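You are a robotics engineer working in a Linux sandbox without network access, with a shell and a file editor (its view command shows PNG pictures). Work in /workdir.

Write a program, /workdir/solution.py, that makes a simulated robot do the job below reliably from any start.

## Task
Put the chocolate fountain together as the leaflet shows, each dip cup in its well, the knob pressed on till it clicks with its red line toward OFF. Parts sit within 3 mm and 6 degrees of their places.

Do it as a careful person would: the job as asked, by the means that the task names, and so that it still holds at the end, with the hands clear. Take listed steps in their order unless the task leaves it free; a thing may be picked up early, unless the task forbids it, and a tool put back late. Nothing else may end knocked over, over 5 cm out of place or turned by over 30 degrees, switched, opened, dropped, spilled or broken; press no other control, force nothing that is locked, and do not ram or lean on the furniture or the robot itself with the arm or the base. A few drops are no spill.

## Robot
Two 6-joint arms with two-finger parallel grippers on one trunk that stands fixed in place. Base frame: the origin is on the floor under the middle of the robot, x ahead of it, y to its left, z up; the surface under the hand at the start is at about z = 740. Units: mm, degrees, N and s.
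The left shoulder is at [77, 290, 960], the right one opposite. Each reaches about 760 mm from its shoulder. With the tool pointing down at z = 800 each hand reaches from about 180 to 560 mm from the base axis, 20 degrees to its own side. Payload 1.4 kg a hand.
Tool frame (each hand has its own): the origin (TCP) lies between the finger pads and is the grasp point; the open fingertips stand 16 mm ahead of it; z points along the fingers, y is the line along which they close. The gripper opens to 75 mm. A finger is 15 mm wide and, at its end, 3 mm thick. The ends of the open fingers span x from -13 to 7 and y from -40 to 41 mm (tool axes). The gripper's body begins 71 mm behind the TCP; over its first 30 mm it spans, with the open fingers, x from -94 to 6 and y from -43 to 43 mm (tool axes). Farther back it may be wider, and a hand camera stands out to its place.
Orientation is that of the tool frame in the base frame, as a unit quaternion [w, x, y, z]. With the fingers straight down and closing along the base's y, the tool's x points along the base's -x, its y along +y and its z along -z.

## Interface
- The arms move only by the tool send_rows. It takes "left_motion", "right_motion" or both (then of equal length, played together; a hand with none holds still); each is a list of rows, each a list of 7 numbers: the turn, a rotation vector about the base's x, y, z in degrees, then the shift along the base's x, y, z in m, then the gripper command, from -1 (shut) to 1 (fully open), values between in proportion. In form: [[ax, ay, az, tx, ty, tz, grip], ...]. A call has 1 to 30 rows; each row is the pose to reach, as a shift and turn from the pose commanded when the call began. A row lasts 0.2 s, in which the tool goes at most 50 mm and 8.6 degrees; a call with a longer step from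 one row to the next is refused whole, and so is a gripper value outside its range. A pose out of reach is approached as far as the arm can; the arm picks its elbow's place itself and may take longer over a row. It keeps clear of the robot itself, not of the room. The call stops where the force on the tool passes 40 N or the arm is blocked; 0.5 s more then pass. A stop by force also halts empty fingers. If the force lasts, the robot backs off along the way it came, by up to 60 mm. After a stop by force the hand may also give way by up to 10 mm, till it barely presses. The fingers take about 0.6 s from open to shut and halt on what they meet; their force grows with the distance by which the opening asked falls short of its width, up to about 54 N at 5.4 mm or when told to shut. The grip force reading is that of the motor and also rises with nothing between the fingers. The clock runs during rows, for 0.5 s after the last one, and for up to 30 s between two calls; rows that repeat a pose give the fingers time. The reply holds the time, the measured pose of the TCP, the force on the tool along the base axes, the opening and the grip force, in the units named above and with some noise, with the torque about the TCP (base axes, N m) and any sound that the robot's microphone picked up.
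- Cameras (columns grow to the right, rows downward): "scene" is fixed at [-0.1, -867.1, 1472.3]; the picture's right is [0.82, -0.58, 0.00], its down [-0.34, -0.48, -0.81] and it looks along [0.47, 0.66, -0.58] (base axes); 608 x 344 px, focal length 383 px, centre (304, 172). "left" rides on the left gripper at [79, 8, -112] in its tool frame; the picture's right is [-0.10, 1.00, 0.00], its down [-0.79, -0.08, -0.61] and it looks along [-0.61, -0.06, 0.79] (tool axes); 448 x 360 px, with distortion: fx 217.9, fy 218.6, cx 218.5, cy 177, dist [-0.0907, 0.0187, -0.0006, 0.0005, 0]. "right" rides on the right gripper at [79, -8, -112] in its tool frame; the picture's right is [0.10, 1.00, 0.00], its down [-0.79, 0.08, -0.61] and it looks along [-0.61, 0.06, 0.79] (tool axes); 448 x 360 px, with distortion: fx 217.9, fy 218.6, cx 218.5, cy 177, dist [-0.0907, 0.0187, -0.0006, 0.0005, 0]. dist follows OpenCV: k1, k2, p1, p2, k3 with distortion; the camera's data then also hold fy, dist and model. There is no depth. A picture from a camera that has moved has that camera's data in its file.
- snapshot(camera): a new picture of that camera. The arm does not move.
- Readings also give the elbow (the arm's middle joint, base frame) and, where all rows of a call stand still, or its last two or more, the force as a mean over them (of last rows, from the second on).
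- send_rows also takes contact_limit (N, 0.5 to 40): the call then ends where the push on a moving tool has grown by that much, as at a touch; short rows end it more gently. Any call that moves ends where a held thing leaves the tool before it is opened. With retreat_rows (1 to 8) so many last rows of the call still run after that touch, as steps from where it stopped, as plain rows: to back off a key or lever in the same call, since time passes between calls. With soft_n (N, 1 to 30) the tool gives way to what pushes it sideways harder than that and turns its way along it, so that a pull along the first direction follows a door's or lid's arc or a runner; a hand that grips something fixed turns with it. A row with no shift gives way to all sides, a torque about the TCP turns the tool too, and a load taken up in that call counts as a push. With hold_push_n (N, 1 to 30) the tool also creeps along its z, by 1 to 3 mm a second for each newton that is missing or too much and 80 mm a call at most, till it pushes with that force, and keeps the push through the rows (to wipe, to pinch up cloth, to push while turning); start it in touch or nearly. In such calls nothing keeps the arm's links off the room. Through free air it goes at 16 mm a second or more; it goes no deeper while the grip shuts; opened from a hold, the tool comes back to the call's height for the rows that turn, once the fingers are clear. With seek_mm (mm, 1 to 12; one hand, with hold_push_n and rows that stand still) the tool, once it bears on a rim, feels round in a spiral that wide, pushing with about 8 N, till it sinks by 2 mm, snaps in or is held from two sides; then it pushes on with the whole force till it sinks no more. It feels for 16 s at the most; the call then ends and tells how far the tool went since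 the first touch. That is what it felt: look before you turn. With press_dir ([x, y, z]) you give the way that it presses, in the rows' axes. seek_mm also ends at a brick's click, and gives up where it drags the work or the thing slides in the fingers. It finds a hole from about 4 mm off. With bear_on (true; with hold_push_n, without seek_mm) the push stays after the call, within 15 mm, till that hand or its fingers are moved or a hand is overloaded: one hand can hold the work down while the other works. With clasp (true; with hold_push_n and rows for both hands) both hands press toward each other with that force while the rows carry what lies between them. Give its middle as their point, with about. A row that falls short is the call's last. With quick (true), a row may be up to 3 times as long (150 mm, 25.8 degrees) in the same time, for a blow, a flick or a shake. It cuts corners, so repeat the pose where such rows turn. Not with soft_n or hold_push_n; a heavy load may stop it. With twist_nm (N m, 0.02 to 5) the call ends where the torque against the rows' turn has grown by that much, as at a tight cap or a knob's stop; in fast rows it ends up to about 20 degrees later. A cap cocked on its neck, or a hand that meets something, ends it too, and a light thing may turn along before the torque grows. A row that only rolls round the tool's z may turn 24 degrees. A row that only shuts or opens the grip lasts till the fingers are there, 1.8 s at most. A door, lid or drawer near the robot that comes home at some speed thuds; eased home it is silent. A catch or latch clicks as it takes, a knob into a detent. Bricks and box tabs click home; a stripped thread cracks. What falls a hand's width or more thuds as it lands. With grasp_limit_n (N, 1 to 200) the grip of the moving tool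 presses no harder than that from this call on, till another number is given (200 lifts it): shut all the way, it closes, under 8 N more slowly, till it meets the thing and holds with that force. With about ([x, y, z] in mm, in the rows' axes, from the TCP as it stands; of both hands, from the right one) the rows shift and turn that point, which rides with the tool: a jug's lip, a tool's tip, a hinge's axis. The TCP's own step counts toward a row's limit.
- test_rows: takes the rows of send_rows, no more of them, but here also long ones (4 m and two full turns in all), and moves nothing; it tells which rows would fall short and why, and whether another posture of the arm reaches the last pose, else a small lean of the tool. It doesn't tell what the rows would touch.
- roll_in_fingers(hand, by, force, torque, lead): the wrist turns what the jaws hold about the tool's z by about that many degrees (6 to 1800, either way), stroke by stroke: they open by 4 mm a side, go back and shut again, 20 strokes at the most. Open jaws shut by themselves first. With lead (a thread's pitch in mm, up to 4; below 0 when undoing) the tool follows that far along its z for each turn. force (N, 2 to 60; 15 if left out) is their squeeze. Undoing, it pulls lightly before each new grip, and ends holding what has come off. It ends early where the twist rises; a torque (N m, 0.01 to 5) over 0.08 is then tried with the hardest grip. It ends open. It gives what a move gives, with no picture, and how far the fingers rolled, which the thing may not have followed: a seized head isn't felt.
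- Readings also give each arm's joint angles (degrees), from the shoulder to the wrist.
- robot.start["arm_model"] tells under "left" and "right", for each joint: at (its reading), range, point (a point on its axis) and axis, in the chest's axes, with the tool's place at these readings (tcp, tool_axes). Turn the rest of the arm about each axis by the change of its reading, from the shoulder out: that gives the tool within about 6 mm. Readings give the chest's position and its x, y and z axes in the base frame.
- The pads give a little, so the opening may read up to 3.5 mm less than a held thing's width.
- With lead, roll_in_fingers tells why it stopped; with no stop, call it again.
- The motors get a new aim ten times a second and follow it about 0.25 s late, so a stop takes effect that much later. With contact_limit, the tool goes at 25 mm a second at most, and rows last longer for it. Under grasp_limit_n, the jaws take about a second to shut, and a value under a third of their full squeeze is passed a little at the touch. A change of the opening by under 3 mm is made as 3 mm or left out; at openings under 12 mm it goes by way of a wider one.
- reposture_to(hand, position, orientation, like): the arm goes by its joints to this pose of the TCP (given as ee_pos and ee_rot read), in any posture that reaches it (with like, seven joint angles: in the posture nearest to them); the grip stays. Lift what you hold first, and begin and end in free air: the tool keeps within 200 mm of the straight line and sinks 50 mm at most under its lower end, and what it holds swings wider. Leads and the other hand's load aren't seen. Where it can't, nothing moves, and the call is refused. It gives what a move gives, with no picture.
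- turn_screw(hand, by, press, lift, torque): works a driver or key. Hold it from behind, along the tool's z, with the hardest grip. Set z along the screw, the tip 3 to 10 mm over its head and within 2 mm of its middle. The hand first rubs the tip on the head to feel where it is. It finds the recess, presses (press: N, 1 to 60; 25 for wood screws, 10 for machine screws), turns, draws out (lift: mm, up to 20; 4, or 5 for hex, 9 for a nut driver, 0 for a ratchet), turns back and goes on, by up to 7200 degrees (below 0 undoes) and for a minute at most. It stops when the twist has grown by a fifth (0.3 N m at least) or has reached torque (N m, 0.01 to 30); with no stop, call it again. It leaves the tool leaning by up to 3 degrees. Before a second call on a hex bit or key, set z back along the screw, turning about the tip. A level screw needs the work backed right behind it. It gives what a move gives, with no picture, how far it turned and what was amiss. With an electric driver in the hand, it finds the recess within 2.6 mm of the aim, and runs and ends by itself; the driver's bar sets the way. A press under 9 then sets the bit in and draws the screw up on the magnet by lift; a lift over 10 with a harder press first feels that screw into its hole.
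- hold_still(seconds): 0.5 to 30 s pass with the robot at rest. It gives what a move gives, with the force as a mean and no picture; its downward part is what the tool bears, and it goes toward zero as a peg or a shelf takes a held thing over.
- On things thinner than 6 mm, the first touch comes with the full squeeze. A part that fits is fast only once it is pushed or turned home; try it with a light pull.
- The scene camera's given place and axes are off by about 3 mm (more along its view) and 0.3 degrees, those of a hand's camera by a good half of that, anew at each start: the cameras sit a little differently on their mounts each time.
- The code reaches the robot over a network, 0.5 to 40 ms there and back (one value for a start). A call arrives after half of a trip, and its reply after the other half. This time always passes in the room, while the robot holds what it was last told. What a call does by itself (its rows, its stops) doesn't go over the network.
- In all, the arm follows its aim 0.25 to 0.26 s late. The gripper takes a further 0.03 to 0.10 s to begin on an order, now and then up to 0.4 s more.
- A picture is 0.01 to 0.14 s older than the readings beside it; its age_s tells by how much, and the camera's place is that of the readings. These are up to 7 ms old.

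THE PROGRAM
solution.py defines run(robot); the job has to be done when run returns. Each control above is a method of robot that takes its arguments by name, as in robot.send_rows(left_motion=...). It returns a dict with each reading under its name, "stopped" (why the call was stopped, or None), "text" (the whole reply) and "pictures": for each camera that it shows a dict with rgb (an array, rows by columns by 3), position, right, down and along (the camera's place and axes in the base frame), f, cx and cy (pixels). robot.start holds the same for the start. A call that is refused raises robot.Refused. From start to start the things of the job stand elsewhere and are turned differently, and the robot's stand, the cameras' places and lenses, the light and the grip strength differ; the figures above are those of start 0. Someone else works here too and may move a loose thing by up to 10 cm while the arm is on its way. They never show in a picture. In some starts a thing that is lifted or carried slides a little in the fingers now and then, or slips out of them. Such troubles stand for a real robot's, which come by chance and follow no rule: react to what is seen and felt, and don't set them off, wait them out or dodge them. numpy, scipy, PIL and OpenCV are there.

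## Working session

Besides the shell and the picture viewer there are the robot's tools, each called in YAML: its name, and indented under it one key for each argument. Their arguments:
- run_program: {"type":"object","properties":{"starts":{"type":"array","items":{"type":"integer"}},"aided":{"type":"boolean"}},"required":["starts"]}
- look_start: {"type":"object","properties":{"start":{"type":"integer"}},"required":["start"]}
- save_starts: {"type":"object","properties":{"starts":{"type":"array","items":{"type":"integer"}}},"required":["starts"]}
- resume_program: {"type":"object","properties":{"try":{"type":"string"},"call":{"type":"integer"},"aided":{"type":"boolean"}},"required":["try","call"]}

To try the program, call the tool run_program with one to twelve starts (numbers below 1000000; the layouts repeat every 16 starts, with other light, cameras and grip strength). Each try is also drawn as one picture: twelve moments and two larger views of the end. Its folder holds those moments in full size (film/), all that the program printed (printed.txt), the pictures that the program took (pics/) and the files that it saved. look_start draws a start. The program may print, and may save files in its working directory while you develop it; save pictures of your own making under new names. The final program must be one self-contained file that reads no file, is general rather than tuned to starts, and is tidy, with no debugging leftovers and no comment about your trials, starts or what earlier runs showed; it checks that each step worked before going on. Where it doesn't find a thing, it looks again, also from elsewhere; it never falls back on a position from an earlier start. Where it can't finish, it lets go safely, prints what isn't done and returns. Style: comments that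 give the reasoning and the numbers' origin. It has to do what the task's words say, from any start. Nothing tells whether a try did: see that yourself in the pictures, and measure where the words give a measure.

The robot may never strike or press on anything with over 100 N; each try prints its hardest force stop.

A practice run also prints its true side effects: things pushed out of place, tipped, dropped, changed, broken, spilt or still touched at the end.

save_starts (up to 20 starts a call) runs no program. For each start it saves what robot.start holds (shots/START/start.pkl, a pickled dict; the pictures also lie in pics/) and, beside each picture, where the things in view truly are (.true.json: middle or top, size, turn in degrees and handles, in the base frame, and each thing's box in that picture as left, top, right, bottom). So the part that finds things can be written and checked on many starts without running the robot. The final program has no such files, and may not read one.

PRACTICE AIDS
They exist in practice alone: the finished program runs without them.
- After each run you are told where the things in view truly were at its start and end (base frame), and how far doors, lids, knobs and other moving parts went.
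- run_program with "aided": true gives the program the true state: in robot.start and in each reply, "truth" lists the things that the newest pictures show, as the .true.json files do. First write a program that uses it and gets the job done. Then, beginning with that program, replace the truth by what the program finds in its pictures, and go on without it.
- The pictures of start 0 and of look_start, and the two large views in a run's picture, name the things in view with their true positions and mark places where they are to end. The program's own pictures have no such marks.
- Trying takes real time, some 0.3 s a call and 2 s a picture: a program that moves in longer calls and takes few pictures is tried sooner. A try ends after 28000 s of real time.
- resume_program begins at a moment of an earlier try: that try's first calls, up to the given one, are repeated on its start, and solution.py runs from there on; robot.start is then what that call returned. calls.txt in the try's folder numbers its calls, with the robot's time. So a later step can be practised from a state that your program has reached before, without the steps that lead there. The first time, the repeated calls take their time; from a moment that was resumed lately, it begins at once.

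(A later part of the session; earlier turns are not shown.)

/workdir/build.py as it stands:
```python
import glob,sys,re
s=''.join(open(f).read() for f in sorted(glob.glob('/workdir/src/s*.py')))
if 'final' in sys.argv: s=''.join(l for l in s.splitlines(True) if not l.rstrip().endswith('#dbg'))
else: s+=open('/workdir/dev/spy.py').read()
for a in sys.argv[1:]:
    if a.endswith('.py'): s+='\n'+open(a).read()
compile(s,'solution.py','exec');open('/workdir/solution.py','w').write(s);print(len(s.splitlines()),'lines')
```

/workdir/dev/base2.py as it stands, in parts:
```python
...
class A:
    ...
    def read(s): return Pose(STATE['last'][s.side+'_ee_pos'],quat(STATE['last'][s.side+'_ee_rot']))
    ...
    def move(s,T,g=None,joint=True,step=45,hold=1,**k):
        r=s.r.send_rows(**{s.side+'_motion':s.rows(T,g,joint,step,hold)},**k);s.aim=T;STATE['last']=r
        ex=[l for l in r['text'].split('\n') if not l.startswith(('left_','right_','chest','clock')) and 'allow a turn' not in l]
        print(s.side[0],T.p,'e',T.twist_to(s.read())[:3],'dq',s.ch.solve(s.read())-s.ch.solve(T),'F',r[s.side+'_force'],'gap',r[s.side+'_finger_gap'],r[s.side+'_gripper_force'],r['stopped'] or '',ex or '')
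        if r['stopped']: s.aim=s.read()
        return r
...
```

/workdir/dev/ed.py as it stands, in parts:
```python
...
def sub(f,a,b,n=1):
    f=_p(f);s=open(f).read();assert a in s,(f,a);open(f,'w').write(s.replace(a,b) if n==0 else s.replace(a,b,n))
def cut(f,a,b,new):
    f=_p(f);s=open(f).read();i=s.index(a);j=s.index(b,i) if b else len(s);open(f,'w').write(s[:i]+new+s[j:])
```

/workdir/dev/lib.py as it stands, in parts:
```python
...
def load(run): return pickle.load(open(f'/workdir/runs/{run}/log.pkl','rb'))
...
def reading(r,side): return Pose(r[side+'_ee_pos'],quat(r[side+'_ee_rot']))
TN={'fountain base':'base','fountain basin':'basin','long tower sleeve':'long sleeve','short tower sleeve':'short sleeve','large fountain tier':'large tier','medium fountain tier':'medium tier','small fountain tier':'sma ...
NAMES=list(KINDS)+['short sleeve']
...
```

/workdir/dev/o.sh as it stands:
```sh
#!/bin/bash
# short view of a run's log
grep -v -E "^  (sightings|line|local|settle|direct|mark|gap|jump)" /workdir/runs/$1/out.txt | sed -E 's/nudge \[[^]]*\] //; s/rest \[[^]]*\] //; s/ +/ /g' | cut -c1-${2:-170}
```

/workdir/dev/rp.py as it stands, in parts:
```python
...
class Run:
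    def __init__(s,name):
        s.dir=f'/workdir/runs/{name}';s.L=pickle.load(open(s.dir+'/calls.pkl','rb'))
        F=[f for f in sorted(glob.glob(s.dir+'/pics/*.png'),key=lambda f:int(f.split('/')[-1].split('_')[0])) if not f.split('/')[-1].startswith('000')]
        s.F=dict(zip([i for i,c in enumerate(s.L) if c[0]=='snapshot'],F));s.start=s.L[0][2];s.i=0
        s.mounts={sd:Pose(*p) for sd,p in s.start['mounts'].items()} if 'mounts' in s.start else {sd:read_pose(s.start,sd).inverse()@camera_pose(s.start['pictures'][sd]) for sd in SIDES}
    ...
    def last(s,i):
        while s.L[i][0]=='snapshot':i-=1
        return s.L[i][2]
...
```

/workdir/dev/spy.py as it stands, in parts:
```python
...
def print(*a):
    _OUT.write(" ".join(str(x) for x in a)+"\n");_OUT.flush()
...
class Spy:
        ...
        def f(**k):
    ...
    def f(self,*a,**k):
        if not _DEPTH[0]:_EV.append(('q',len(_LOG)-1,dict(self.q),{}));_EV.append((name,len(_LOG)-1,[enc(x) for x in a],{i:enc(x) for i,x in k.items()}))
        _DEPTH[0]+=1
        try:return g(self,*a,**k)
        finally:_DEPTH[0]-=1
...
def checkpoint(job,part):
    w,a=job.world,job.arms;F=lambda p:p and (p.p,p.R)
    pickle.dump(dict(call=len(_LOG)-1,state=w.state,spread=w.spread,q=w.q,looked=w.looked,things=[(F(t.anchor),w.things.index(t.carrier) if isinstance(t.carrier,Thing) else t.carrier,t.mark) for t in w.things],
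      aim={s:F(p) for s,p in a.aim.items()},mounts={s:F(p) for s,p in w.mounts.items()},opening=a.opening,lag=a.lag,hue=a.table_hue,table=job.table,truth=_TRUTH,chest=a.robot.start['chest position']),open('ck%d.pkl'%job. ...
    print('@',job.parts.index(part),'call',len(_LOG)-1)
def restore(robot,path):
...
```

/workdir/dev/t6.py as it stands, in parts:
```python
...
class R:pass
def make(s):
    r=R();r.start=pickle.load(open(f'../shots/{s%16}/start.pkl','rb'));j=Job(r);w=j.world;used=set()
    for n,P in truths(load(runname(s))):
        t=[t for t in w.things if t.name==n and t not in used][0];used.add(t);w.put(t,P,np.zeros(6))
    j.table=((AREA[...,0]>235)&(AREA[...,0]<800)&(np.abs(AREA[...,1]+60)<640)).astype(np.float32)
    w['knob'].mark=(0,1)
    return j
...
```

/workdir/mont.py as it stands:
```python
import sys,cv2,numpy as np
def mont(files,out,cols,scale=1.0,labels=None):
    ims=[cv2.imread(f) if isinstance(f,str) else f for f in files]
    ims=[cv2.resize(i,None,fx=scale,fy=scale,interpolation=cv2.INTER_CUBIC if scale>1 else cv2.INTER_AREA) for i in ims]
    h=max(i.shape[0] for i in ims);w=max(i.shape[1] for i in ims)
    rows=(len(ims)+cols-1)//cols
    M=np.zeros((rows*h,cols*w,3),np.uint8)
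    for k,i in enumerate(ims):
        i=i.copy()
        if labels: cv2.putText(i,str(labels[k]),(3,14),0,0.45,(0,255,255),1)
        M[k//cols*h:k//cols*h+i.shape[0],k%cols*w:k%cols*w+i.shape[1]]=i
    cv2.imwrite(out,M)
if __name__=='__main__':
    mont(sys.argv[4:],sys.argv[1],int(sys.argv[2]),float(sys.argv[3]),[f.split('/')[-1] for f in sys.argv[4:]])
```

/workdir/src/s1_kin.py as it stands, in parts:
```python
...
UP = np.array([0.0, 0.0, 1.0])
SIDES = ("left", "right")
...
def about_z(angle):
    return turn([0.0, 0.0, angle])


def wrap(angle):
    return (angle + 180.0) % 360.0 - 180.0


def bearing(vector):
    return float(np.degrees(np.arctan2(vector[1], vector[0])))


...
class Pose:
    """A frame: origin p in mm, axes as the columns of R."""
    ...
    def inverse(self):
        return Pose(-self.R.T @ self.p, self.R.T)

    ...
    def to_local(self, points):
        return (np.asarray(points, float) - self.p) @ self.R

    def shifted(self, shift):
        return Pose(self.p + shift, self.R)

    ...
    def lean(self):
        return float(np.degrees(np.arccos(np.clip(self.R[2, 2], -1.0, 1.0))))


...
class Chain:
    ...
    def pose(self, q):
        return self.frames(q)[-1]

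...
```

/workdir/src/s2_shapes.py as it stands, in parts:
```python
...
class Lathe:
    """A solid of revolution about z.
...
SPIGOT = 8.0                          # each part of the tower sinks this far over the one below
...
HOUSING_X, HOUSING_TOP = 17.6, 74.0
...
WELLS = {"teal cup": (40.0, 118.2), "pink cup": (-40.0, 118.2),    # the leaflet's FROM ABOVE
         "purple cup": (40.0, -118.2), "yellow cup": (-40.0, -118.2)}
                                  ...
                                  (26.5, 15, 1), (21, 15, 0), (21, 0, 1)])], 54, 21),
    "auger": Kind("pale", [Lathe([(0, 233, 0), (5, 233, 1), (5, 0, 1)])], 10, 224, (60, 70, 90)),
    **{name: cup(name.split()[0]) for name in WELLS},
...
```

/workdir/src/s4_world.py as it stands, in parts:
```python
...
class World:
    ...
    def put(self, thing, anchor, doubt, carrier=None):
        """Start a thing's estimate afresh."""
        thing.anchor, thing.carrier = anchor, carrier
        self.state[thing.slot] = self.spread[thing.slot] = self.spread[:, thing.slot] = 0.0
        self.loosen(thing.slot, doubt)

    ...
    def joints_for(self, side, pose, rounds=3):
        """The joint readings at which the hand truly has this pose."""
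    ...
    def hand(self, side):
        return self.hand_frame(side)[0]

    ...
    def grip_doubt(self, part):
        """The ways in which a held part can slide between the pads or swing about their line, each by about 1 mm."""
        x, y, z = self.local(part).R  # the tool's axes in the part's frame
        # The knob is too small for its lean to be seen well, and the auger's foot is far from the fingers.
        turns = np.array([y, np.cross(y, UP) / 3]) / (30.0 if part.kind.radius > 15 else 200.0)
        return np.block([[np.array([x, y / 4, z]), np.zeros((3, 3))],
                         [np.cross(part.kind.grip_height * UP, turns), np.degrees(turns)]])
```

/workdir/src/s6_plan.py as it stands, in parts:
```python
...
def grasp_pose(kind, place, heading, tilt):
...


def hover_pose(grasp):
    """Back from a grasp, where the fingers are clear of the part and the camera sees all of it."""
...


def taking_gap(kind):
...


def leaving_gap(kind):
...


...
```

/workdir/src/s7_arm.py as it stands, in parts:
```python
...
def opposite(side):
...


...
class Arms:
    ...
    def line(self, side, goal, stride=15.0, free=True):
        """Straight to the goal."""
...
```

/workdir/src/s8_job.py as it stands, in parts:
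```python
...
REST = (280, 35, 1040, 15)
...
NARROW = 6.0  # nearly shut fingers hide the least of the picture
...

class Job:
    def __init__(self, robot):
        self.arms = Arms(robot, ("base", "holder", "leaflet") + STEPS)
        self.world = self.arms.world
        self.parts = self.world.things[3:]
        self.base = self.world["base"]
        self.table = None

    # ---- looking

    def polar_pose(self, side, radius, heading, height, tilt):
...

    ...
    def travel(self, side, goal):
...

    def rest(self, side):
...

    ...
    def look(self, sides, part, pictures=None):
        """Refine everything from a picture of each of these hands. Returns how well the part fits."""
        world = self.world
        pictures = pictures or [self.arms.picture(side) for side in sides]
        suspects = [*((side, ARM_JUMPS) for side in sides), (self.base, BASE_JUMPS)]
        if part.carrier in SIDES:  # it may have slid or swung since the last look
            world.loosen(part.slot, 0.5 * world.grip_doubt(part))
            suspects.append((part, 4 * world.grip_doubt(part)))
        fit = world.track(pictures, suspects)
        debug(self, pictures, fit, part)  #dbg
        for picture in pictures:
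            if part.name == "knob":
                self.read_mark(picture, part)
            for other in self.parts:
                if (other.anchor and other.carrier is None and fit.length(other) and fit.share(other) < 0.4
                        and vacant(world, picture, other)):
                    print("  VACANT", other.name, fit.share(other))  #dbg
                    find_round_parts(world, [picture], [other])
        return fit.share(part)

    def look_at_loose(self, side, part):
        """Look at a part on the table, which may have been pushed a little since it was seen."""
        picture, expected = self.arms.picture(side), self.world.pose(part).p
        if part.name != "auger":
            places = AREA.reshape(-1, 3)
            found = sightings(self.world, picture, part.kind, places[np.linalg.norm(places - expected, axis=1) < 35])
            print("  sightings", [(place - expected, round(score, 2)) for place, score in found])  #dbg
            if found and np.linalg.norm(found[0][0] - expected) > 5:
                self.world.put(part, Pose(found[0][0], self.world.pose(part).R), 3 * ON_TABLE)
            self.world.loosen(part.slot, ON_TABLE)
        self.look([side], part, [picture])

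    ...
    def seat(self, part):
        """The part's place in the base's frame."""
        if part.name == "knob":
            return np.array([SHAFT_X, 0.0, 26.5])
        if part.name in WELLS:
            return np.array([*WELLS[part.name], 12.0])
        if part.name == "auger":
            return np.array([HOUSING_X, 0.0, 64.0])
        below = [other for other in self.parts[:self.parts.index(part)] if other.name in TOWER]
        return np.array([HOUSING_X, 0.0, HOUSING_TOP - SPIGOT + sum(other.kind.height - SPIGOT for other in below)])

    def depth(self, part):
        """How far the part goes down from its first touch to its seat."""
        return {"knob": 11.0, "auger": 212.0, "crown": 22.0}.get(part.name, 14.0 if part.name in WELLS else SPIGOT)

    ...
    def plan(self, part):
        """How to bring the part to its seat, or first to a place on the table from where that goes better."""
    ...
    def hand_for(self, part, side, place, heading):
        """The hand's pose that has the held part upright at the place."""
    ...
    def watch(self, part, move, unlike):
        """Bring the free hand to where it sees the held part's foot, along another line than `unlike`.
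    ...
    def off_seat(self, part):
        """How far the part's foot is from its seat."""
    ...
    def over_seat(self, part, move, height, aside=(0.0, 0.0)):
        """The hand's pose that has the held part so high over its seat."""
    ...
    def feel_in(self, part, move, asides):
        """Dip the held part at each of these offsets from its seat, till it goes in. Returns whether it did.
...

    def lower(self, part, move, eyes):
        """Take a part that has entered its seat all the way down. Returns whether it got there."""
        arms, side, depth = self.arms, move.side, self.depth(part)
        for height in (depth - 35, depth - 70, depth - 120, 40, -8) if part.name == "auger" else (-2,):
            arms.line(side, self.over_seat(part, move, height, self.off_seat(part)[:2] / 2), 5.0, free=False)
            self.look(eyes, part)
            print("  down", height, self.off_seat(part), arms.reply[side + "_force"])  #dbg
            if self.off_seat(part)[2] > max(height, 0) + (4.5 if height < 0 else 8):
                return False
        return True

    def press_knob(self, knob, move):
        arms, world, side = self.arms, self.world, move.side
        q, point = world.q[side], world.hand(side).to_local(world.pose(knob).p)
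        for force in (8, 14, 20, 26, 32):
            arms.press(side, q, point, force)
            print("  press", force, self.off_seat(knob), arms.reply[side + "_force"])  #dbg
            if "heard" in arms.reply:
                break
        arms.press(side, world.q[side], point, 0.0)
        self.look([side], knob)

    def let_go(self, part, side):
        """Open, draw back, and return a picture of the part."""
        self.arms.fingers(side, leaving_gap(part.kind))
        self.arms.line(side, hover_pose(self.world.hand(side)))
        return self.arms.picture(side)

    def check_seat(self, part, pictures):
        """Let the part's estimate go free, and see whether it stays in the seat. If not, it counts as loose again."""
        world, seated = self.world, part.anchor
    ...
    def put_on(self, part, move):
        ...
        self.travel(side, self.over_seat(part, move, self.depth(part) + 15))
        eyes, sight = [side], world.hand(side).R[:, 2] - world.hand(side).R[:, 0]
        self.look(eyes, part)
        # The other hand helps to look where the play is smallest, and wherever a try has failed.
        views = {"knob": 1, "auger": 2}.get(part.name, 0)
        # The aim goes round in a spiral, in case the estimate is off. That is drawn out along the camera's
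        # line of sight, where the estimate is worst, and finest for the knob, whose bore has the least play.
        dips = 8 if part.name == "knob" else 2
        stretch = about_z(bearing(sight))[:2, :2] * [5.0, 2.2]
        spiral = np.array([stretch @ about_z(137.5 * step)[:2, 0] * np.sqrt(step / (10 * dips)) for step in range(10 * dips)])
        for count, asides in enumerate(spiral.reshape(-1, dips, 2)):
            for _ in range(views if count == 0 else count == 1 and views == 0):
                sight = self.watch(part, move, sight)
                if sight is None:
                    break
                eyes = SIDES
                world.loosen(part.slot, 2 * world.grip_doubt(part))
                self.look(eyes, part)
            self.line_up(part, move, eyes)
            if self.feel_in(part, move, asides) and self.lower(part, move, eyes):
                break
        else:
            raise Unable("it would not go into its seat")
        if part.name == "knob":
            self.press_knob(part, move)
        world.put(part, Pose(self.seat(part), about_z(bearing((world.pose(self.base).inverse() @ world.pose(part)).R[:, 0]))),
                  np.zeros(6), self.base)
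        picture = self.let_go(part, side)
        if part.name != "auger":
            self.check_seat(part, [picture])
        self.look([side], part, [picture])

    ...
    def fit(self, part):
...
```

View /workdir/v/a.png

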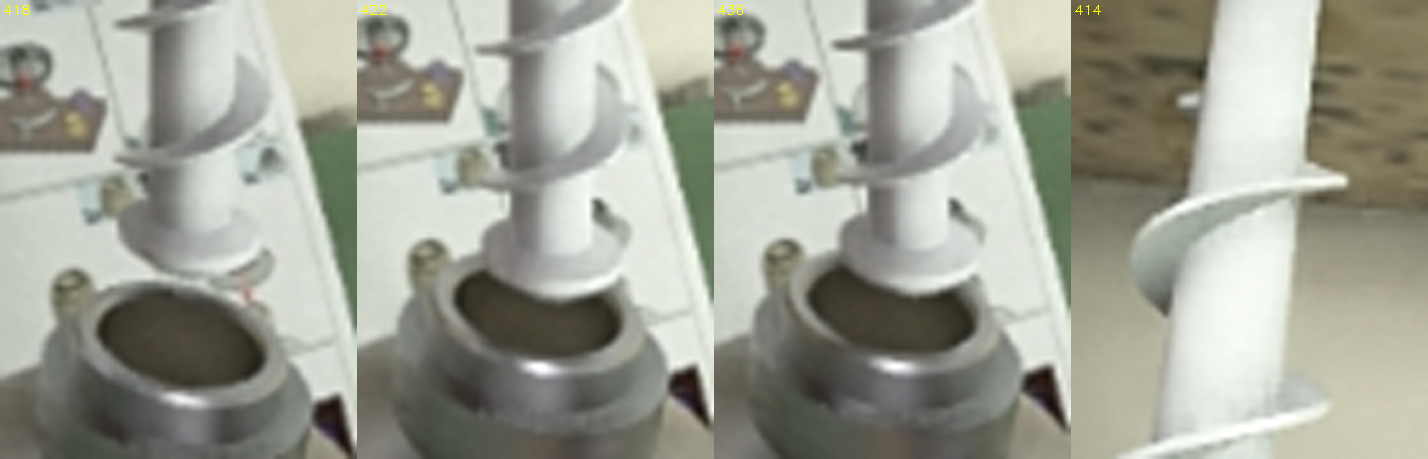

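```bash
cd /workdir/dev && export OMP_NUM_THREADS=1 OPENBLAS_NUM_THREADS=1; cat ed.py; python3 - <<'E'
from ed import *
sub('s2','''Lathe([(0, 233, 0), (5, 233, 1), (5, 0, 1)])], 10, 224''','''Lathe([(0, 233, 0), (6, 233, 1), (6, 5, 0), (10.4, 5, 1), (10.4, 0, 0)])], 12, 224''')
sub('s8','[HOUSING_X, 0.0, 64.0]','[HOUSING_X, 0.0, HOUSING_TOP - SPIGOT]')
sub('s8','"auger": 212.0','"auger": 210.0')
E
cat > e12.py <<'E'
def _run(robot):
    job=restore(robot,'/workdir/runs/020_start3/ck12.pkl')
    for part in job.parts[12:]:
        checkpoint(job,part);job.fit(part)
    for side in SIDES: job.rest(side)
E
sed -n 270,282p ../src/s8*; cat t6.py | head -40; cat fake.py | head -50
```

```text
import glob
def _p(f): return glob.glob(f'/workdir/src/{f}*.py')[0] if len(f)==2 else f if f[0]=='/' else '/workdir/'+f
def sub(f,a,b,n=1):
    f=_p(f);s=open(f).read();assert a in s,(f,a);open(f,'w').write(s.replace(a,b) if n==0 else s.replace(a,b,n))
def cut(f,a,b,new):
    f=_p(f);s=open(f).read();i=s.index(a);j=s.index(b,i) if b else len(s);open(f,'w').write(s[:i]+new+s[j:])
        axes = about_z(heading + 90 - bearing(axes[:, 1])) @ axes
        return Pose(place - axes @ local.p, axes)

    def watch(self, part, move, unlike):
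        """Bring the free hand to where it sees the held part's foot, along another line than `unlike`.

        One camera tells a part's distance only by its size. Returns the new line of sight, or None.
        """
        side, world, target = opposite(move.side), self.world, self.world.pose(part).p
        self.arms.opening[side] = NARROW
        way_down = [world.joints_for(move.side, self.over_seat(part, move, height))
                    for height in np.linspace(0, self.depth(part) + 15, 4)]
        planner = Planner(world, (), move.side, way_down)
from lib import *
# planner check on true layouts
import types
def debug(*a):pass
class R:pass
def make(s):
    r=R();r.start=pickle.load(open(f'../shots/{s%16}/start.pkl','rb'));j=Job(r);w=j.world;used=set()
    for n,P in truths(load(runname(s))):
        t=[t for t in w.things if t.name==n and t not in used][0];used.add(t);w.put(t,P,np.zeros(6))
    j.table=((AREA[...,0]>235)&(AREA[...,0]<800)&(np.abs(AREA[...,1]+60)<640)).astype(np.float32)
    w['knob'].mark=(0,1)
    return j
def job(s):
    import io,contextlib;f=io.StringIO();j=make(s);w=j.world;out=[];t0=time.time()
    for part in j.parts:
        for k in range(3):
            try:
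                with contextlib.redirect_stdout(f):side,tilt,h0,h1,over=j.plan(part)
            except Unable: out.append(part.name+' FAIL '+f.getvalue().splitlines()[-1]);over=None
            else: out.append('%s %s%d %s%s'%(part.name[:4],side[0],tilt,f.getvalue().splitlines()[-1].split()[1],'' if over is None else '>'))
            if over is None:break
            w.put(part,Pose(over,about_z(h1-h0)@w.pose(part).R),np.zeros(6))
        w.put(part,Pose(j.seat(part)),np.zeros(6),j.base)
    return '%d %.0fs '%(s,time.time()-t0)+', '.join(out)
if __name__=='__main__':
    from multiprocessing import Pool
    for r in Pool(2).imap(job,[int(a) for a in sys.argv[1:]] or range(16,32)):print(r,flush=True)
import sys,pickle,runpy,os,numpy as np
from scipy.spatial.transform import Rotation
os.chdir('/tmp')
class F:
    start=pickle.load(open('/workdir/shots/0/start.pkl','rb'))
    def __getattr__(s,n): return lambda **k:s.start
runpy.run_path('/workdir/solution.py')['run'](F());print('ok')
```

```bash
cd /workdir/dev && export OMP_NUM_THREADS=1 OPENBLAS_NUM_THREADS=1; python3 - <<'E'
from ed import *
cut('s8','    def lower(self, part, move, eyes):','    def press_knob','''    def lower(self, part, move, eyes):
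        """Take a part that has entered its seat all the way down. Returns whether it got there."""
        self.arms.line(move.side, self.over_seat(part, move, -2, self.off_seat(part)[:2] / 2), 5.0, free=False)
        self.look(eyes, part)
        print("  down", self.off_seat(part), self.arms.reply[move.side + "_force"])  #dbg
        return self.off_seat(part)[2] < 4.5

    def sink_auger(self, auger, move, eyes):
        """Lower the auger through the tower, in steps so short that it bears lightly on what it meets.

        Its foot may catch on the ledge at each joint. It is then lifted off that and tried a little aside.
        """
        arms, side, asides = self.arms, move.side, iter(spiral(24, 4.0 * np.eye(2)))
        aside = next(asides)
        for step in itertools.count():
            height = max(self.off_seat(auger)[2] - 13, -4)
            arms.line(side, self.over_seat(auger, move, height, aside), 8.0, free=False)
            reached = self.off_seat(auger)[2]
            print("  sink", round(height, 1), aside, self.off_seat(auger), round(self.world.pose(auger).lean(), 1), arms.reply[side + "_force"])  #dbg
            if reached < 3.5:
                return True
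            if reached > height + 7:
                aside = next(asides, None)
                if aside is None:
                    return False
                arms.line(side, self.over_seat(auger, move, reached + 5, aside))
            if step % 2:
                self.look(eyes, auger)

''')
sub('s8','''        stretch = about_z(bearing(sight))[:2, :2] * [5.0, 2.2]
        spiral = np.array([stretch @ about_z(137.5 * step)[:2, 0] * np.sqrt(step / (10 * dips)) for step in range(10 * dips)])
        for count, asides in enumerate(spiral.reshape(-1, dips, 2)):''','''        stretch = about_z(bearing(sight))[:2, :2] * [5.0, 2.2]
        for count, asides in enumerate(spiral(10 * dips, stretch).reshape(-1, dips, 2)):''')
sub('s8','''            if self.feel_in(part, move, asides) and self.lower(part, move, eyes):
                break
''','''            if self.feel_in(part, move, asides) and (part.name == "auger" or self.lower(part, move, eyes)):
                break
''')
sub('s8','''            self.press_knob(part, move)
''','''            self.press_knob(part, move)
        if part.name == "auger":
            self.sink_auger(part, move, eyes)
''')
sub('s8','''        if part.name != "auger":
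            self.check_seat(part, [picture])
''','''        self.check_seat(part, [picture])
''')
sub('s8','''

class Job:''','''

def spiral(count, stretch):
    """Offsets that start at nothing and evenly fill ever more of an ellipse, each far from the one before."""
    return np.array([stretch @ about_z(137.5 * step)[:2, 0] * np.sqrt(step / count) for step in range(count)])


class Job:''')
sub('s8','''            suspects.append((part, 4 * world.grip_doubt(part)))''','''            suspects.append((part, 4 * world.grip_doubt(part)))''')
E
cd .. && python3 build.py dev/e12.py
```

```text
1862 lines
```

resume_program:
  try: "020_start3"
  call: 405
  aided: true

```text
start 3: the program ran to its end; ended at 600 s after 83 calls; force stops 0; side effects: none; picture: runs/024_start3/film.png
truly, at the start (base frame, mm): fountain base middle [498.0, 71.0, 777.0], turned -93.0 degrees; fountain basin middle [384.0, 367.0, 769.0], turned -159.0 degrees; long tower sleeve middle [349.0, 193.0, 762.0], turned 84.0 degrees; large fountain tier middle [579.0, 399.0, 756.0], turned -86.0 degrees; short tower sleeve middle [701.0, 274.0, 755.0], turned 157.0 degrees; medium fountain tier middle [327.0, -196.0, 756.0], turned -34.0 degrees; short tower sleeve middle [324.0, -27.0, 755.0], turned -67.0 degrees; small fountain tier middle [371.0, -447.0, 756.0], turned 114.0 degrees; fountain auger middle [644.0, -285.0, 864.0], turned -102.0 degrees; fountain crown middle [283.0, 99.0, 753.0], turned -56.0 degrees; pink dip cup middle [569.0, -434.0, 763.0], turned -94.0 degrees; teal dip cup middle [358.0, -318.0, 763.0], turned -104.0 degrees; yellow dip cup middle [451.0, -237.0, 763.0], turned 34.0 degrees; purple dip cup middle [537.0, -277.0, 763.0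], turned -133.0 degrees; control knob middle [532.0, -133.0, 749.0], turned -77.0 degrees; auger holder middle [644.0, -285.0, 770.0], turned -102.0 degrees
truly, at the end (base frame, mm): fountain base middle [498.0, 71.0, 777.0], turned -93.0 degrees; fountain basin middle [516.0, 69.0, 835.0], turned 175.0 degrees; large fountain tier middle [516.0, 68.0, 908.0], turned -125.0 degrees; medium fountain tier middle [517.0, 68.0, 954.0], turned -6.0 degrees; short tower sleeve middle [517.0, 68.0, 977.0], turned -52.0 degrees; small fountain tier middle [517.0, 69.0, 1000.0], turned -164.0 degrees; fountain auger middle [517.0, 70.0, 922.0], turned -64.0 degrees; fountain crown middle [517.0, 70.0, 1021.0], turned -10.0 degrees; pink dip cup middle [465.0, 190.0, 775.0], turned -24.0 degrees; teal dip cup middle [540.0, 185.0, 782.0], turned -16.0 degrees; yellow dip cup middle [451.0, -45.0, 775.0], turned 60.0 degrees; purple dip cup middle [531.0, -49.0, 775.0], turned -108.0 degrees; control knob middle [432.0, 74.0, 775.0], turned -94.0 degrees
```

```bash
cd /workdir && dev/o.sh 024_start3 200
```

```text
@ 12 call 0
auger 503.1
 plan 11.1 right [80.8 1.9 39.6] None
 JUMP
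 #2 r0.88 base 0.00 | auger 0.88/60 seat [ 148.7 -348. -58. ] lean 0.2 | err [ 2.4 -0.3 0.5] tilt 0 
 #5 r0.82 base 0.00 | auger 0.82/65 seat [ 148.7 -348.1 -58. ] lean 0.2 | err [ 2.4 -0.3 0.5] tilt 0 
 #8 r0.85 base 0.00 | auger 0.85/52 seat [ 148.5 -349.3 6.7] lean 0.3 | err [ 5.2 -1.5 1.2] tilt 1 
 #10 r0.89 base 0.00 | auger 0.89/50 seat [ -4.2 0.4 223.5] lean 0.5 | err [0.4 2.6 1.9] tilt 1 
 watch 20 [ 438.6 179.5 1137.9] [ 0.5 -0.8 -0.3] [0.9 0.7 0.8]
 #13 l0.81 r0.93 base 0.00 | auger 0.84/111 seat [ -6.4 -1.5 221.3] lean 0.8 | err [-1.3 1.1 -0.2] tilt 1 
 watch 38 [ 550.8 204.5 1078.6] [ 0.1 -1. -0.1] [ 0.5 -0.8 -0.3]
 #16 l0.79 r0.91 base 0.00 | auger 0.86/126 seat [ -5.3 -0.8 221. ] lean 0.9 | err [-0.2 1.9 0.4] tilt 1 
 #19 l0.75 r0.90 base 0.00 | auger 0.83/132 seat [ -1.8 0.6 209.1] lean 0.6 | err [-0.1 -0.1 -0.4] tilt 1 
 #22 l0.76 r0.91 base 0.00 | auger 0.86/127 seat [ -0.8 0.8 218.8] lean 0.5 | err [0.3 0.1 0.3] tilt 1 
 #25 l0.77 r0.94 base 0.00 | auger 0.85/130 seat [ -0. 0.9 213.6] lean 0.1 | err [ 0.5 -0. -0.9] tilt 0 
 dip [0. 0.] [ 1.8 0.9 211.8] [ 0.8 -2.3 200.4] [10.2, 9.3, 8.9]
 sink 187.4 [0. 0.] [ -0.1 -2.3 184. ] 0.7 [3.2, 2.6, 2.0]
 sink 171.0 [0. 0.] [ 0. -1.4 168.6] 0.3 [3.3, 2.6, 1.8]
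 #31 l0.77 r0.90 base 0.00 | auger 0.85/125 seat [ 0. -0.8 168.2] lean 0.4 | err [ 0.1 0.7 -0.3] tilt 0 
 sink 155.2 [0. 0.] [ -0.1 -0.5 151.9] 0.4 [3.3, 2.9, 1.9]
 sink 138.9 [0. 0.] [ -1.1 -0. 137.2] 0.4 [2.3, 2.2, 1.3]
 #35 l0.76 r0.90 base 0.00 | auger 0.87/115 seat [ -0.7 0.6 137. ] lean 0.4 | err [-0.4 1.8 -0.5] tilt 0 
 sink 124.0 [0. 0.] [ 0.8 -2.2 122.6] 0.2 [8.9, 7.7, 4.2]
 sink 109.6 [0. 0.] [ -0.7 -0.8 109.6] 0.3 [2.1, 2.1, 0.9]
 #39 l0.79 r0.87 base 0.00 | auger 0.86/105 seat [ -1. -0.6 109.4] lean 0.3 | err [-0. 0.9 -1.1] tilt 0 
 sink 96.4 [0. 0.] [-1.1 -1.1 97.6] 0.5 [3.0, 1.6, 0.2]
 sink 84.6 [0. 0.] [-0.9 -0.3 84.2] 0.1 [-3.3, -2.0, -1.3]
 #43 l0.79 r0.86 base 0.00 | auger 0.85/95 seat [-0.5 -0.2 84.4] lean 0.2 | err [ 0.2 0.7 -1.1] tilt 0 
 sink 71.4 [0. 0.] [-0.5 0.5 74. ] 0.1 [-0.3, 0.0, 1.7]
 sink 61.0 [0. 0.] [-0.3 -0.3 61.5] 0.0 [-0.2, -0.6, 0.0]
 #47 l0.77 r0.85 base 0.00 | auger 0.86/83 seat [-0.2 -0.2 61.5] lean 0.0 | err [ 0.3 0.7 -1. ] tilt 0 
 sink 48.5 [0. 0.] [ 0.1 -0.4 47.8] 0.1 [0.3, 0.2, 3.3]
 sink 34.8 [0. 0.] [-0.1 -1.4 35.1] 0.2 [1.0, 1.0, 1.5]
 #51 l0.77 r0.82 base 0.00 | auger 0.86/50 seat [-0.4 -0.4 34.4] lean 0.1 | err [ 0.3 0.8 -2.1] tilt 0 
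 sink 21.4 [0. 0.] [ 0.4 -0.6 21.6] 0.1 [-0.8, -0.2, 0.4]
 sink 8.6 [0. 0.] [-0.9 -0.8 8.2] 0.2 [5.4, 4.7, 0.7]
 #55 l0.78 r0.75 base 0.00 | auger 1.00/16 seat [-0.8 -1.1 8.1] lean 0.3 | err [ 0.3 0.4 -1.4] tilt 0 
 sink -4 [0. 0.] [ 0.7 -0.5 -2.3] 0.2 [-0.6, 0.0, 1.1]
 check 1.0 [ 0. 0.1 -0.8] 0.7
 #59 r0.82 base 0.00 | auger 0.77/16 seat [ 0.1 0.1 -0.2] lean 0.1 | err [-0.1 0.3 0.3] tilt 0 
@ 13 call 59
crown 560.3
 plan 10.4 left [ 40.5 287. 333.4] None
 #62 l0.85 base 0.80 | crown 0.93/135 seat [-233.5 17.7 -268. ] lean 0.0 | err [1.3 1. 0. ] tilt 0 
 #64 l0.76 base 0.77 | crown 0.81/130 seat [-233.5 17.5 -268. ] lean 0.0 | err [1.3 0.8 0. ] tilt 0 
 #67 l0.82 base 0.76 | crown 0.97/103 seat [-235.6 17.9 -245.2] lean 0.3 | err [ 1.2 0.3 -0.2] tilt 0 
 #69 l0.90 base 0.00 | crown 0.90/105 seat [-1.5 -0.1 39.1] lean 0.1 | err [1.1 0.1 0.1] tilt 0 
 #71 l0.89 base 0.00 | crown 0.89/104 seat [ 0.2 -0.9 23.1] lean 0.5 | err [0.8 1.1 0.1] tilt 0 
 #73 l0.86 base 0.00 | crown 0.91/104 seat [ 1.1 -0.8 23. ] lean 0.4 | err [ 1.7 1.3 -0. ] tilt 0 
 #75 l0.88 base 0.00 | crown 0.91/102 seat [ 1.6 -0.8 25.6] lean 0.2 | err [ 1.1 1.2 -0.4] tilt 0 
 dip [ 0. -0.] [ 0.6 0.6 25.8] [-0.4 1.1 12.7] [4.4, -1.6, 1.3]
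 #79 l0.90 base 0.00 | crown 0.95/95 seat [1.7 0.2 0.1] lean 0.4 | err [1.2 0.2 0.1] tilt 0 
 down [1.7 0.1 0.1] [4.0, -1.9, 1.7]
 check 0.83 [1.3 0.3 0.1] 0.2
 #82 l0.88 base 0.00 | crown 0.81/123 seat [0.8 0.4 0.3] lean 0.1 | err [0.4 0.4 0.3] tilt 0 
```

View /workdir/runs/024_start3/film.png

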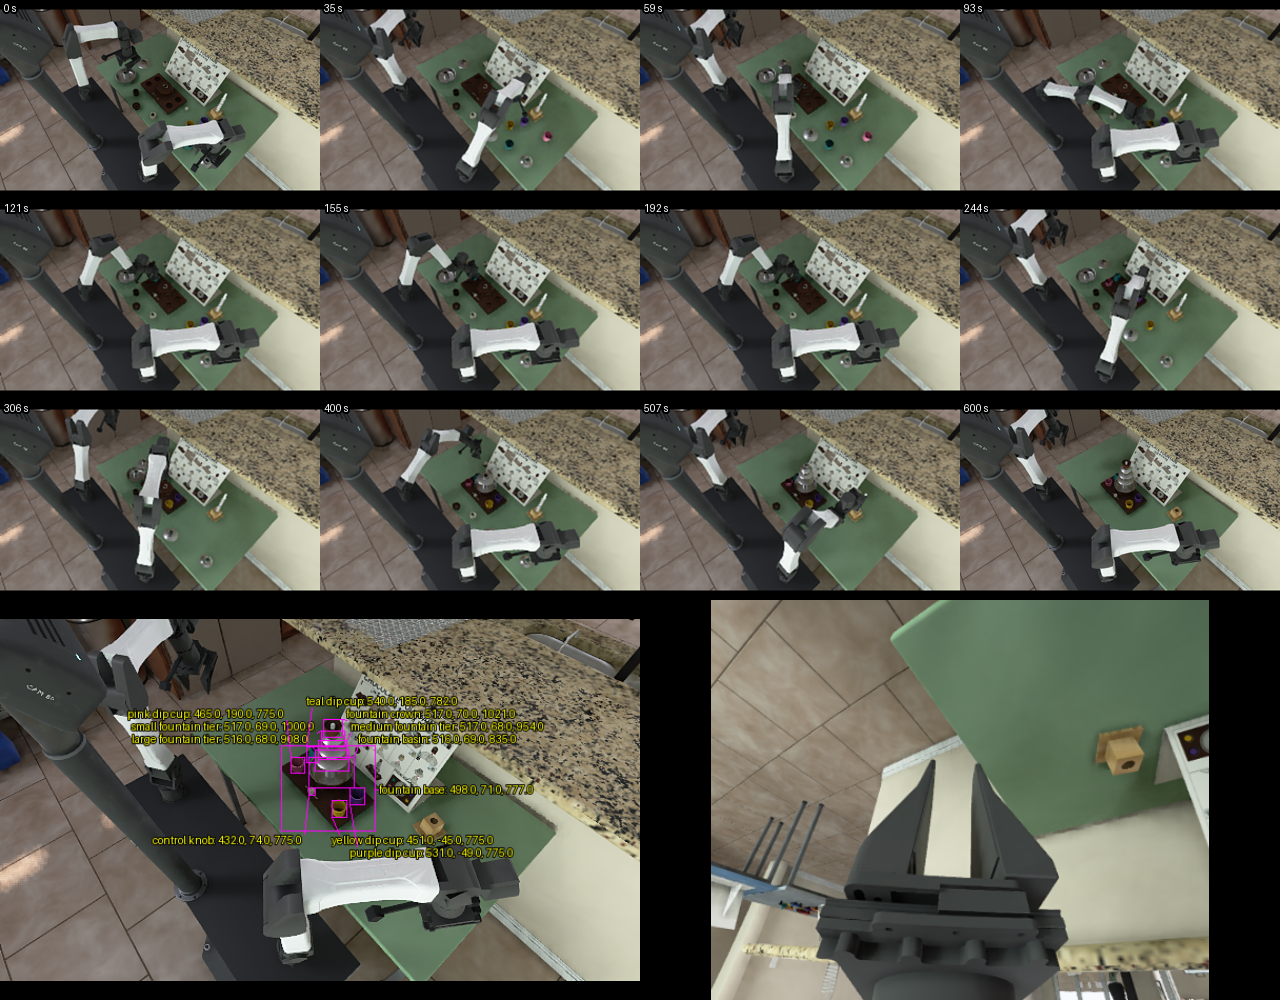

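```bash
cd /workdir/dev && export OMP_NUM_THREADS=1 OPENBLAS_NUM_THREADS=1; cat > t14.py <<'E'
from t6 import *
# plan + all routes on true layouts, with a perfect robot
import io,contextlib
def sim(s):
    j=make(s);w=j.world;a=j.arms;out=[];t0=time.time();f=io.StringIO()
    def follow(legs,stride=0,free=True):
        for sd,p in legs.items():
            if p:w.q[sd]=p[-1][-1]
    a.follow=follow;a.gap=lambda sd:a.opening[sd]
    for sd in SIDES:w.q[sd]=w.joints_for(sd,j.polar_pose(sd,*REST));a.opening[sd]=NARROW
    for part in j.parts:
        for k in range(3):
          over=None
          with contextlib.redirect_stdout(f):
            try:
                stage='plan';m=j.plan(part);side=m.side;over=m.stop_over;c=f.getvalue().splitlines()[-1].split()[1]
                stage='rest';j.rest(opposite(side))
                g=grasp_pose(part.kind,w.pose(part).p,m.take_heading,m.tilt);a.opening[side]=taking_gap(part.kind)
                stage='to';j.travel(side,hover_pose(g));a.line(side,g);a.opening[side]=part.kind.width
                w.put(part,w.hand(side).inverse()@w.pose(part),np.zeros(6),side)
                a.line(side,w.hand(side).shifted((70 if part.name=='auger' else 25)*UP))
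                stage='carry';note=''
                if over is None:
                    j.travel(side,j.over_seat(part,m,j.depth(part)+15));sight=w.hand(side).R[:,2]-w.hand(side).R[:,0]
                    for _ in range({'knob':1,'auger':2}.get(part.name,0)):
                        sight=j.watch(part,m,sight)
                        if sight is None:note+='!nowatch';break
                    stage='down';a.line(side,j.over_seat(part,m,0));w.put(part,Pose(j.seat(part)),np.zeros(6),j.base)
                else:
                    j.travel(side,j.hand_for(part,side,over+15*UP,m.leave_heading));a.line(side,j.hand_for(part,side,over,m.leave_heading));w.put(part,w.pose(part),np.zeros(6))
                a.opening[side]=leaving_gap(part.kind);a.line(side,hover_pose(w.hand(side)))
                if float(c)>60 or over is not None or note:out.append('%s %s%d %s%s%s'%(part.name[:4],side[0],m.tilt,c,'' if over is None else '>',note))
            except Unable as e:
                out.append('%s FAIL %s %s'%(part.name,stage,e));over=None;w.put(part,Pose(j.seat(part)),np.zeros(6),j.base)
          if over is None:break
    return '%d %.0fs '%(s,time.time()-t0)+', '.join(out)
if __name__=='__main__':
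    from multiprocessing import Pool
    for r in Pool(2).imap(sim,[int(a) for a in sys.argv[1:]] or range(16,32)):print(r,flush=True)
E
sed -i 's/^def debug(\*a):pass/def debug(*a):pass/' t6.py; timeout 560 python3 t14.py
```

```text
16 39s 
17 39s 
18 34s knob l44 114.7
19 39s 
20 40s 
21 39s 
22 55s knob r1 111.8>
23 41s 
24 63s teal r39 28.2>
25 41s 
26 39s pink r57 71.8
27 39s 
28 50s knob r34 84.5, teal r58 68.1
29 38s 
30 39s 
31 38s 
```

```bash
cd /workdir/dev && export OMP_NUM_THREADS=1 OPENBLAS_NUM_THREADS=1; cat > sm.py <<'E'
from lib import *
import re,os
SEAT={'knob':[(-67,0,35)],'basin':[(17.6,0,95)],'long sleeve':[(17.6,0,138)],'large tier':[(17.6,0,168)],'short sleeve':[(17.6,0,191),(17.6,0,237)],'medium tier':[(17.6,0,214)],'small tier':[(17.6,0,260)],'auger':[(17.6,0,182.5)],'crown':[(17.6,0,281)],**{n:[(*p,35)] for n,p in WELLS.items()}}
def summary(d):
    txt=open(d+'/out.txt').read();out=[]
    for blk in re.split(r'^@ ',txt,flags=re.M)[1:]:
        L=blk.splitlines();name=' '.join(L[1].split()[:-1]) if len(L)>1 else '?';n=lambda k:sum(l.startswith('  '+k) for l in L);ev=[]
        if n('dip')>2:ev.append('%d dips'%n('dip'))
        if n('down')>1:ev.append('%d downs'%n('down'))
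        if n('sink')>18:ev.append('%d sinks'%n('sink'))
        un=collections.Counter(l.strip()[:60] for l in L if l.startswith(('  UNABLE','  DROPPED','  MISSING','  VACANT','STOP','  MOVED','NOT')))
        ev+=[k+(' x%d'%v if v>1 else '') for k,v in un.items()]
        ev+=[l.strip()[:70] for l in L if l.startswith('  [') and not('snap' in l and name=='knob')][:3]
        if name=='knob' and 'snap' not in blk:ev.append('NO SNAP')
        if ev:out.append('  '+name+': '+'; '.join(ev))
    if 'Traceback' in txt:out.append('  '+' | '.join(txt.strip().splitlines()[-4:])[:300])
    L=pickle.load(open(d+'/calls.pkl','rb'));last={};B=None;first=None
    for i,c in enumerate(L):
        T=c[2].get('truth') or []
        for t in T:
            if t['name']=='fountain base':B=t;first=first or t
        for t in T:
            n=TN.get(t['name'])
            if n in SEAT and B:
                P=Pose(B['centre'][:2]+[740],about_z(B['yaw']+90))@Pose([1,0,0]);o=P.to_local(t['centre'])-np.array(SEAT[n]);k=np.linalg.norm(o,axis=1).argmin()
                last[n,k]=(o[k],t['tilt'],wrap(t['yaw']-B['yaw']),i)
    bad=['%s %s t%d #%d'%(n,o.round(1),t,i) for (n,k),(o,t,y,i) in last.items() if np.linalg.norm(o)>2.3 or t>2]
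    s='%s: %d calls %.0fs'%(os.path.basename(d),len(L),[c[2]['clock'] for c in L if 'clock' in c[2]][-1])
    if B:s+=' | knob yaw %s base moved %s %.0f | off: %s'%(last.get(('knob',0),[0,0,'?'])[2],np.subtract(B['centre'],first['centre'])[:2],B['yaw']-first['yaw'],bad)
    print('\n'.join([s]+out))
for a in sys.argv[1:]:
    for d in sorted(glob.glob('/workdir/runs/%s*'%a)):summary(d)
E
python3 sm.py 024; cd ..; python3 build.py
```

```text
024_start3: 84 calls 600s | knob yaw -1.0 base moved [0. 0.] 0 | off: ['teal cup [-5.  -2.2  7. ] t29 #83']
1856 lines
```

run_program:
  starts: [32,33,36,37]
  aided: true

```text
start 32: the program ran to its end; ended at 545 s after 398 calls; force stops 0; side effects: none; picture: runs/025_start32/film.png
truly, at the start (base frame, mm): fountain base middle [504.0, -23.0, 777.0], turned -93.0 degrees; fountain basin middle [408.0, 392.0, 769.0], turned -115.0 degrees; long tower sleeve middle [366.0, 130.0, 762.0], turned 65.0 degrees; large fountain tier middle [644.0, 407.0, 756.0], turned -152.0 degrees; short tower sleeve middle [484.0, 204.0, 755.0], turned 178.0 degrees; medium fountain tier middle [325.0, -284.0, 756.0], turned 108.0 degrees; short tower sleeve middle [338.0, -97.0, 755.0], turned 59.0 degrees; small fountain tier middle [397.0, -472.0, 756.0], turned -35.0 degrees; fountain auger middle [653.0, -320.0, 864.0], turned -113.0 degrees; fountain crown middle [401.0, 238.0, 753.0], turned 143.0 degrees; pink dip cup middle [506.0, -383.0, 763.0], turned -25.0 degrees; teal dip cup middle [621.0, -531.0, 763.0], turned -4.0 degrees; yellow dip cup middle [426.0, -230.0, 763.0], turned 7.0 degrees; purple dip cup middle [545.0, -301.0, 763.0], turned -55.0 degrees; control knob middle [342.0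, -19.0, 749.0], turned -53.0 degrees; fountain leaflet middle [729.0, 72.0, 873.0], turned -90.0 degrees
truly, at the end (base frame, mm): fountain base middle [504.0, -23.0, 777.0], turned -93.0 degrees; fountain basin middle [522.0, -24.0, 835.0], turned -163.0 degrees; large fountain tier middle [522.0, -25.0, 908.0], turned 168.0 degrees; short tower sleeve middle [523.0, -24.0, 977.0], turned 155.0 degrees; medium fountain tier middle [522.0, -24.0, 954.0], turned 97.0 degrees; small fountain tier middle [523.0, -24.0, 1000.0], turned 24.0 degrees; fountain auger middle [522.0, -24.0, 922.0], turned -76.0 degrees; fountain crown middle [523.0, -24.0, 1021.0], turned 106.0 degrees; pink dip cup middle [470.0, 98.0, 775.0], turned 31.0 degrees; teal dip cup middle [551.0, 94.0, 775.0], turned 62.0 degrees; yellow dip cup middle [458.0, -138.0, 775.0], turned -21.0 degrees; purple dip cup middle [538.0, -142.0, 775.0], turned -37.0 degrees; control knob middle [438.0, -19.0, 775.0], turned -91.0 degrees

start 33: the program ran to its end; ended at 590 s after 440 calls; force stops 0; side effects: none; picture: runs/025_start33/film.png
truly, at the start (base frame, mm): fountain base middle [494.0, -15.0, 777.0], turned -92.0 degrees; fountain basin middle [358.0, 434.0, 769.0], turned -139.0 degrees; long tower sleeve middle [565.0, 363.0, 762.0], turned -114.0 degrees; large fountain tier middle [714.0, 411.0, 756.0], turned -30.0 degrees; short tower sleeve middle [510.0, 208.0, 755.0], turned 32.0 degrees; medium fountain tier middle [298.0, -221.0, 756.0], turned -127.0 degrees; short tower sleeve middle [324.0, -87.0, 755.0], turned 83.0 degrees; small fountain tier middle [356.0, -360.0, 756.0], turned -54.0 degrees; fountain auger middle [585.0, -305.0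, 864.0], turned -90.0 degrees; fountain crown middle [330.0, 92.0, 753.0], turned -96.0 degrees; pink dip cup middle [463.0, -293.0, 763.0], turned 6.0 degrees; teal dip cup middle [601.0, -430.0, 763.0], turned -8.0 degrees; yellow dip cup middle [425.0, -226.0, 763.0], turned 0.0 degrees; purple dip cup middle [696.0, -295.0, 763.0], turned 139.0 degrees; control knob middle [300.0, 231.0, 749.0], turned -67.0 degrees; auger holder middle [585.0, -305.0, 770.0], turned -90.0 degrees
truly, at the end (base frame, mm): fountain base middle [495.0, -15.0, 777.0], turned -92.0 degrees; fountain basin middle [512.0, -16.0, 835.0], turned 168.0 degrees; large fountain tier middle [512.0, -16.0, 908.0], turned -76.0 degrees; short tower sleeve middle [514.0, -16.0, 977.0], turned 8.0 degrees; medium fountain tier middle [513.0, -17.0, 954.0], turned -84.0 degrees; small fountain tier middle [514.0, -16.0, 1000.0], turned 19.0 degrees; fountain auger middle [513.0, -15.0, 922.0], turned -56.0 degrees; fountain crown middle [514.0, -16.0, 1021.0], turned -119.0 degrees; pink dip cup middle [459.0, 106.0, 775.0], turned 73.0 degrees; teal dip cup middle [539.0, 102.0, 775.0], turned 45.0 degrees; yellow dip cup middle [450.0, -131.0, 775.0], turned -20.0 degrees; purple dip cup middle [529.0, -134.0, 775.0], turned -164.0 degrees; control knob middle [429.0, -12.0, 775.0], turned -92.0 degrees; auger holder middle [583.0, -305.0, 770.0], turned -90.0 degrees

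start 36: the program ran to its end; ended at 547 s after 391 calls; force stops 0; side effects: none; picture: runs/025_start36/film.png
truly, at the start (base frame, mm): fountain base middle [511.0, -24.0, 777.0], turned -93.0 degrees; fountain basin middle [341.0, 335.0, 769.0], turned -64.0 degrees; long tower sleeve middle [496.0, 280.0, 762.0], turned 61.0 degrees; large fountain tier middle [523.0, 436.0, 756.0], turned 12.0 degrees; short tower sleeve middle [586.0, 262.0, 755.0], turned -94.0 degrees; medium fountain tier middle [393.0, -309.0, 756.0], turned -154.0 degrees; short tower sleeve middle [363.0, -96.0, 755.0], turned -159.0 degrees; small fountain tier middle [344.0, -539.0, 756.0], turned -46.0 degrees; fountain auger middle [676.0, -297.0, 864.0], turned -84.0 degrees; fountain crown middle [342.0, 10.0, 753.0], turned 99.0 degrees; pink dip cup middle [485.0, -536.0, 763.0], turned 8.0 degrees; teal dip cup middle [684.0, -450.0, 763.0], turned -164.0 degrees; yellow dip cup middle [511.0, -272.0, 763.0], turned 84.0 degrees; purple dip cup middle [456.0, -455.0, 763.0], turned 167.0 degrees; control knob middle [323.0, 85.0, 749.0], turned 65.0 degrees
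truly, at the end (base frame, mm): fountain base middle [511.0, -24.0, 777.0], turned -93.0 degrees; fountain basin middle [529.0, -25.0, 835.0], turned -104.0 degrees; medium fountain tier middle [529.0, -25.0, 954.0], turned -82.0 degrees; short tower sleeve middle [530.0, -25.0, 977.0], turned -163.0 degrees; small fountain tier middle [530.0, -26.0, 1000.0], turned 31.0 degrees; fountain auger middle [529.0, -25.0, 922.0], turned -53.0 degrees; fountain crown middle [530.0, -26.0, 1021.0], turned 80.0 degrees; yellow dip cup middle [465.0, -139.0, 775.0], turned 101.0 degrees; purple dip cup middle [544.0, -143.0, 775.0], turned -154.0 degrees

start 37: the program ran to its end; ended at 97 s after 58 calls; force stops 0; side effects: fountain cup teal is still touched; picture: runs/025_start37/film.png
truly, at the start (base frame, mm): fountain base middle [506.0, -70.0, 777.0], turned -90.0 degrees; fountain basin middle [375.0, 205.0, 769.0], turned 100.0 degrees; long tower sleeve middle [566.0, 150.0, 762.0], turned -68.0 degrees; large fountain tier middle [752.0, 290.0, 756.0], turned 6.0 degrees; short tower sleeve middle [392.0, 362.0, 755.0], turned -152.0 degrees; medium fountain tier middle [330.0, -339.0, 756.0], turned -10.0 degrees; short tower sleeve middle [357.0, -174.0, 755.0], turned 140.0 degrees; small fountain tier middle [366.0, -528.0, 756.0], turned 140.0 degrees; fountain auger middle [604.0, -447.0, 864.0], turned -104.0 degrees; fountain crown middle [326.0, 68.0, 753.0], turned -21.0 degrees; pink dip cup middle [493.0, -421.0, 763.0], turned -21.0 degrees; teal dip cup middle [466.0, -535.0, 763.0], turned -168.0 degrees; yellow dip cup middle [438.0, -337.0, 763.0], turned -137.0 degrees; purple dip cup middle [552.0, -298.0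, 763.0], turned 39.0 degrees; control knob middle [339.0, -52.0, 749.0], turned -25.0 degrees; auger holder middle [604.0, -447.0, 770.0], turned -104.0 degrees
truly, at the end (base frame, mm): fountain base middle [506.0, -70.0, 777.0], turned -90.0 degrees; fountain basin middle [375.0, 205.0, 769.0], turned 100.0 degrees; long tower sleeve middle [566.0, 150.0, 762.0], turned -68.0 degrees; large fountain tier middle [752.0, 290.0, 756.0], turned 6.0 degrees; short tower sleeve middle [392.0, 362.0, 755.0], turned -152.0 degrees; medium fountain tier middle [330.0, -339.0, 756.0], turned -10.0 degrees; short tower sleeve middle [357.0, -174.0, 755.0], turned 140.0 degrees; small fountain tier middle [366.0, -528.0, 756.0], turned 140.0 degrees; fountain auger middle [604.0, -447.0, 864.0], turned -104.0 degrees; fountain crown middle [326.0, 68.0, 753.0], turned -21.0 degrees; pink dip cup middle [493.0, -421.0, 763.0], turned -21.0 degrees; teal dip cup middle [545.0, 45.0, 805.0], turned -106.0 degrees; yellow dip cup middle [438.0, -337.0, 763.0], turned -137.0 degrees; purple dip cup middle [552.0, -298.0, 763.0], turned 39.0 degrees; control knob middle [440.0, -69.0, 775.0], turned -90.0 degrees; fountain leaflet middle [746.0, -24.0, 873.0], turned -96.0 degrees
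Traceback (most recent call last):
  File "solution.py", line 1852, in run
    try:_run(Spy(robot))
        ~~~~^^^^^^^^^^^^
  File "solution.py", line 1762, in run
    job.fit(part)
    ~~~~~~~^^^^^^
  File "solution.py", line 1754, in fit
    raise Unable(reason)
<run_path>.Unable: no way is clear
```

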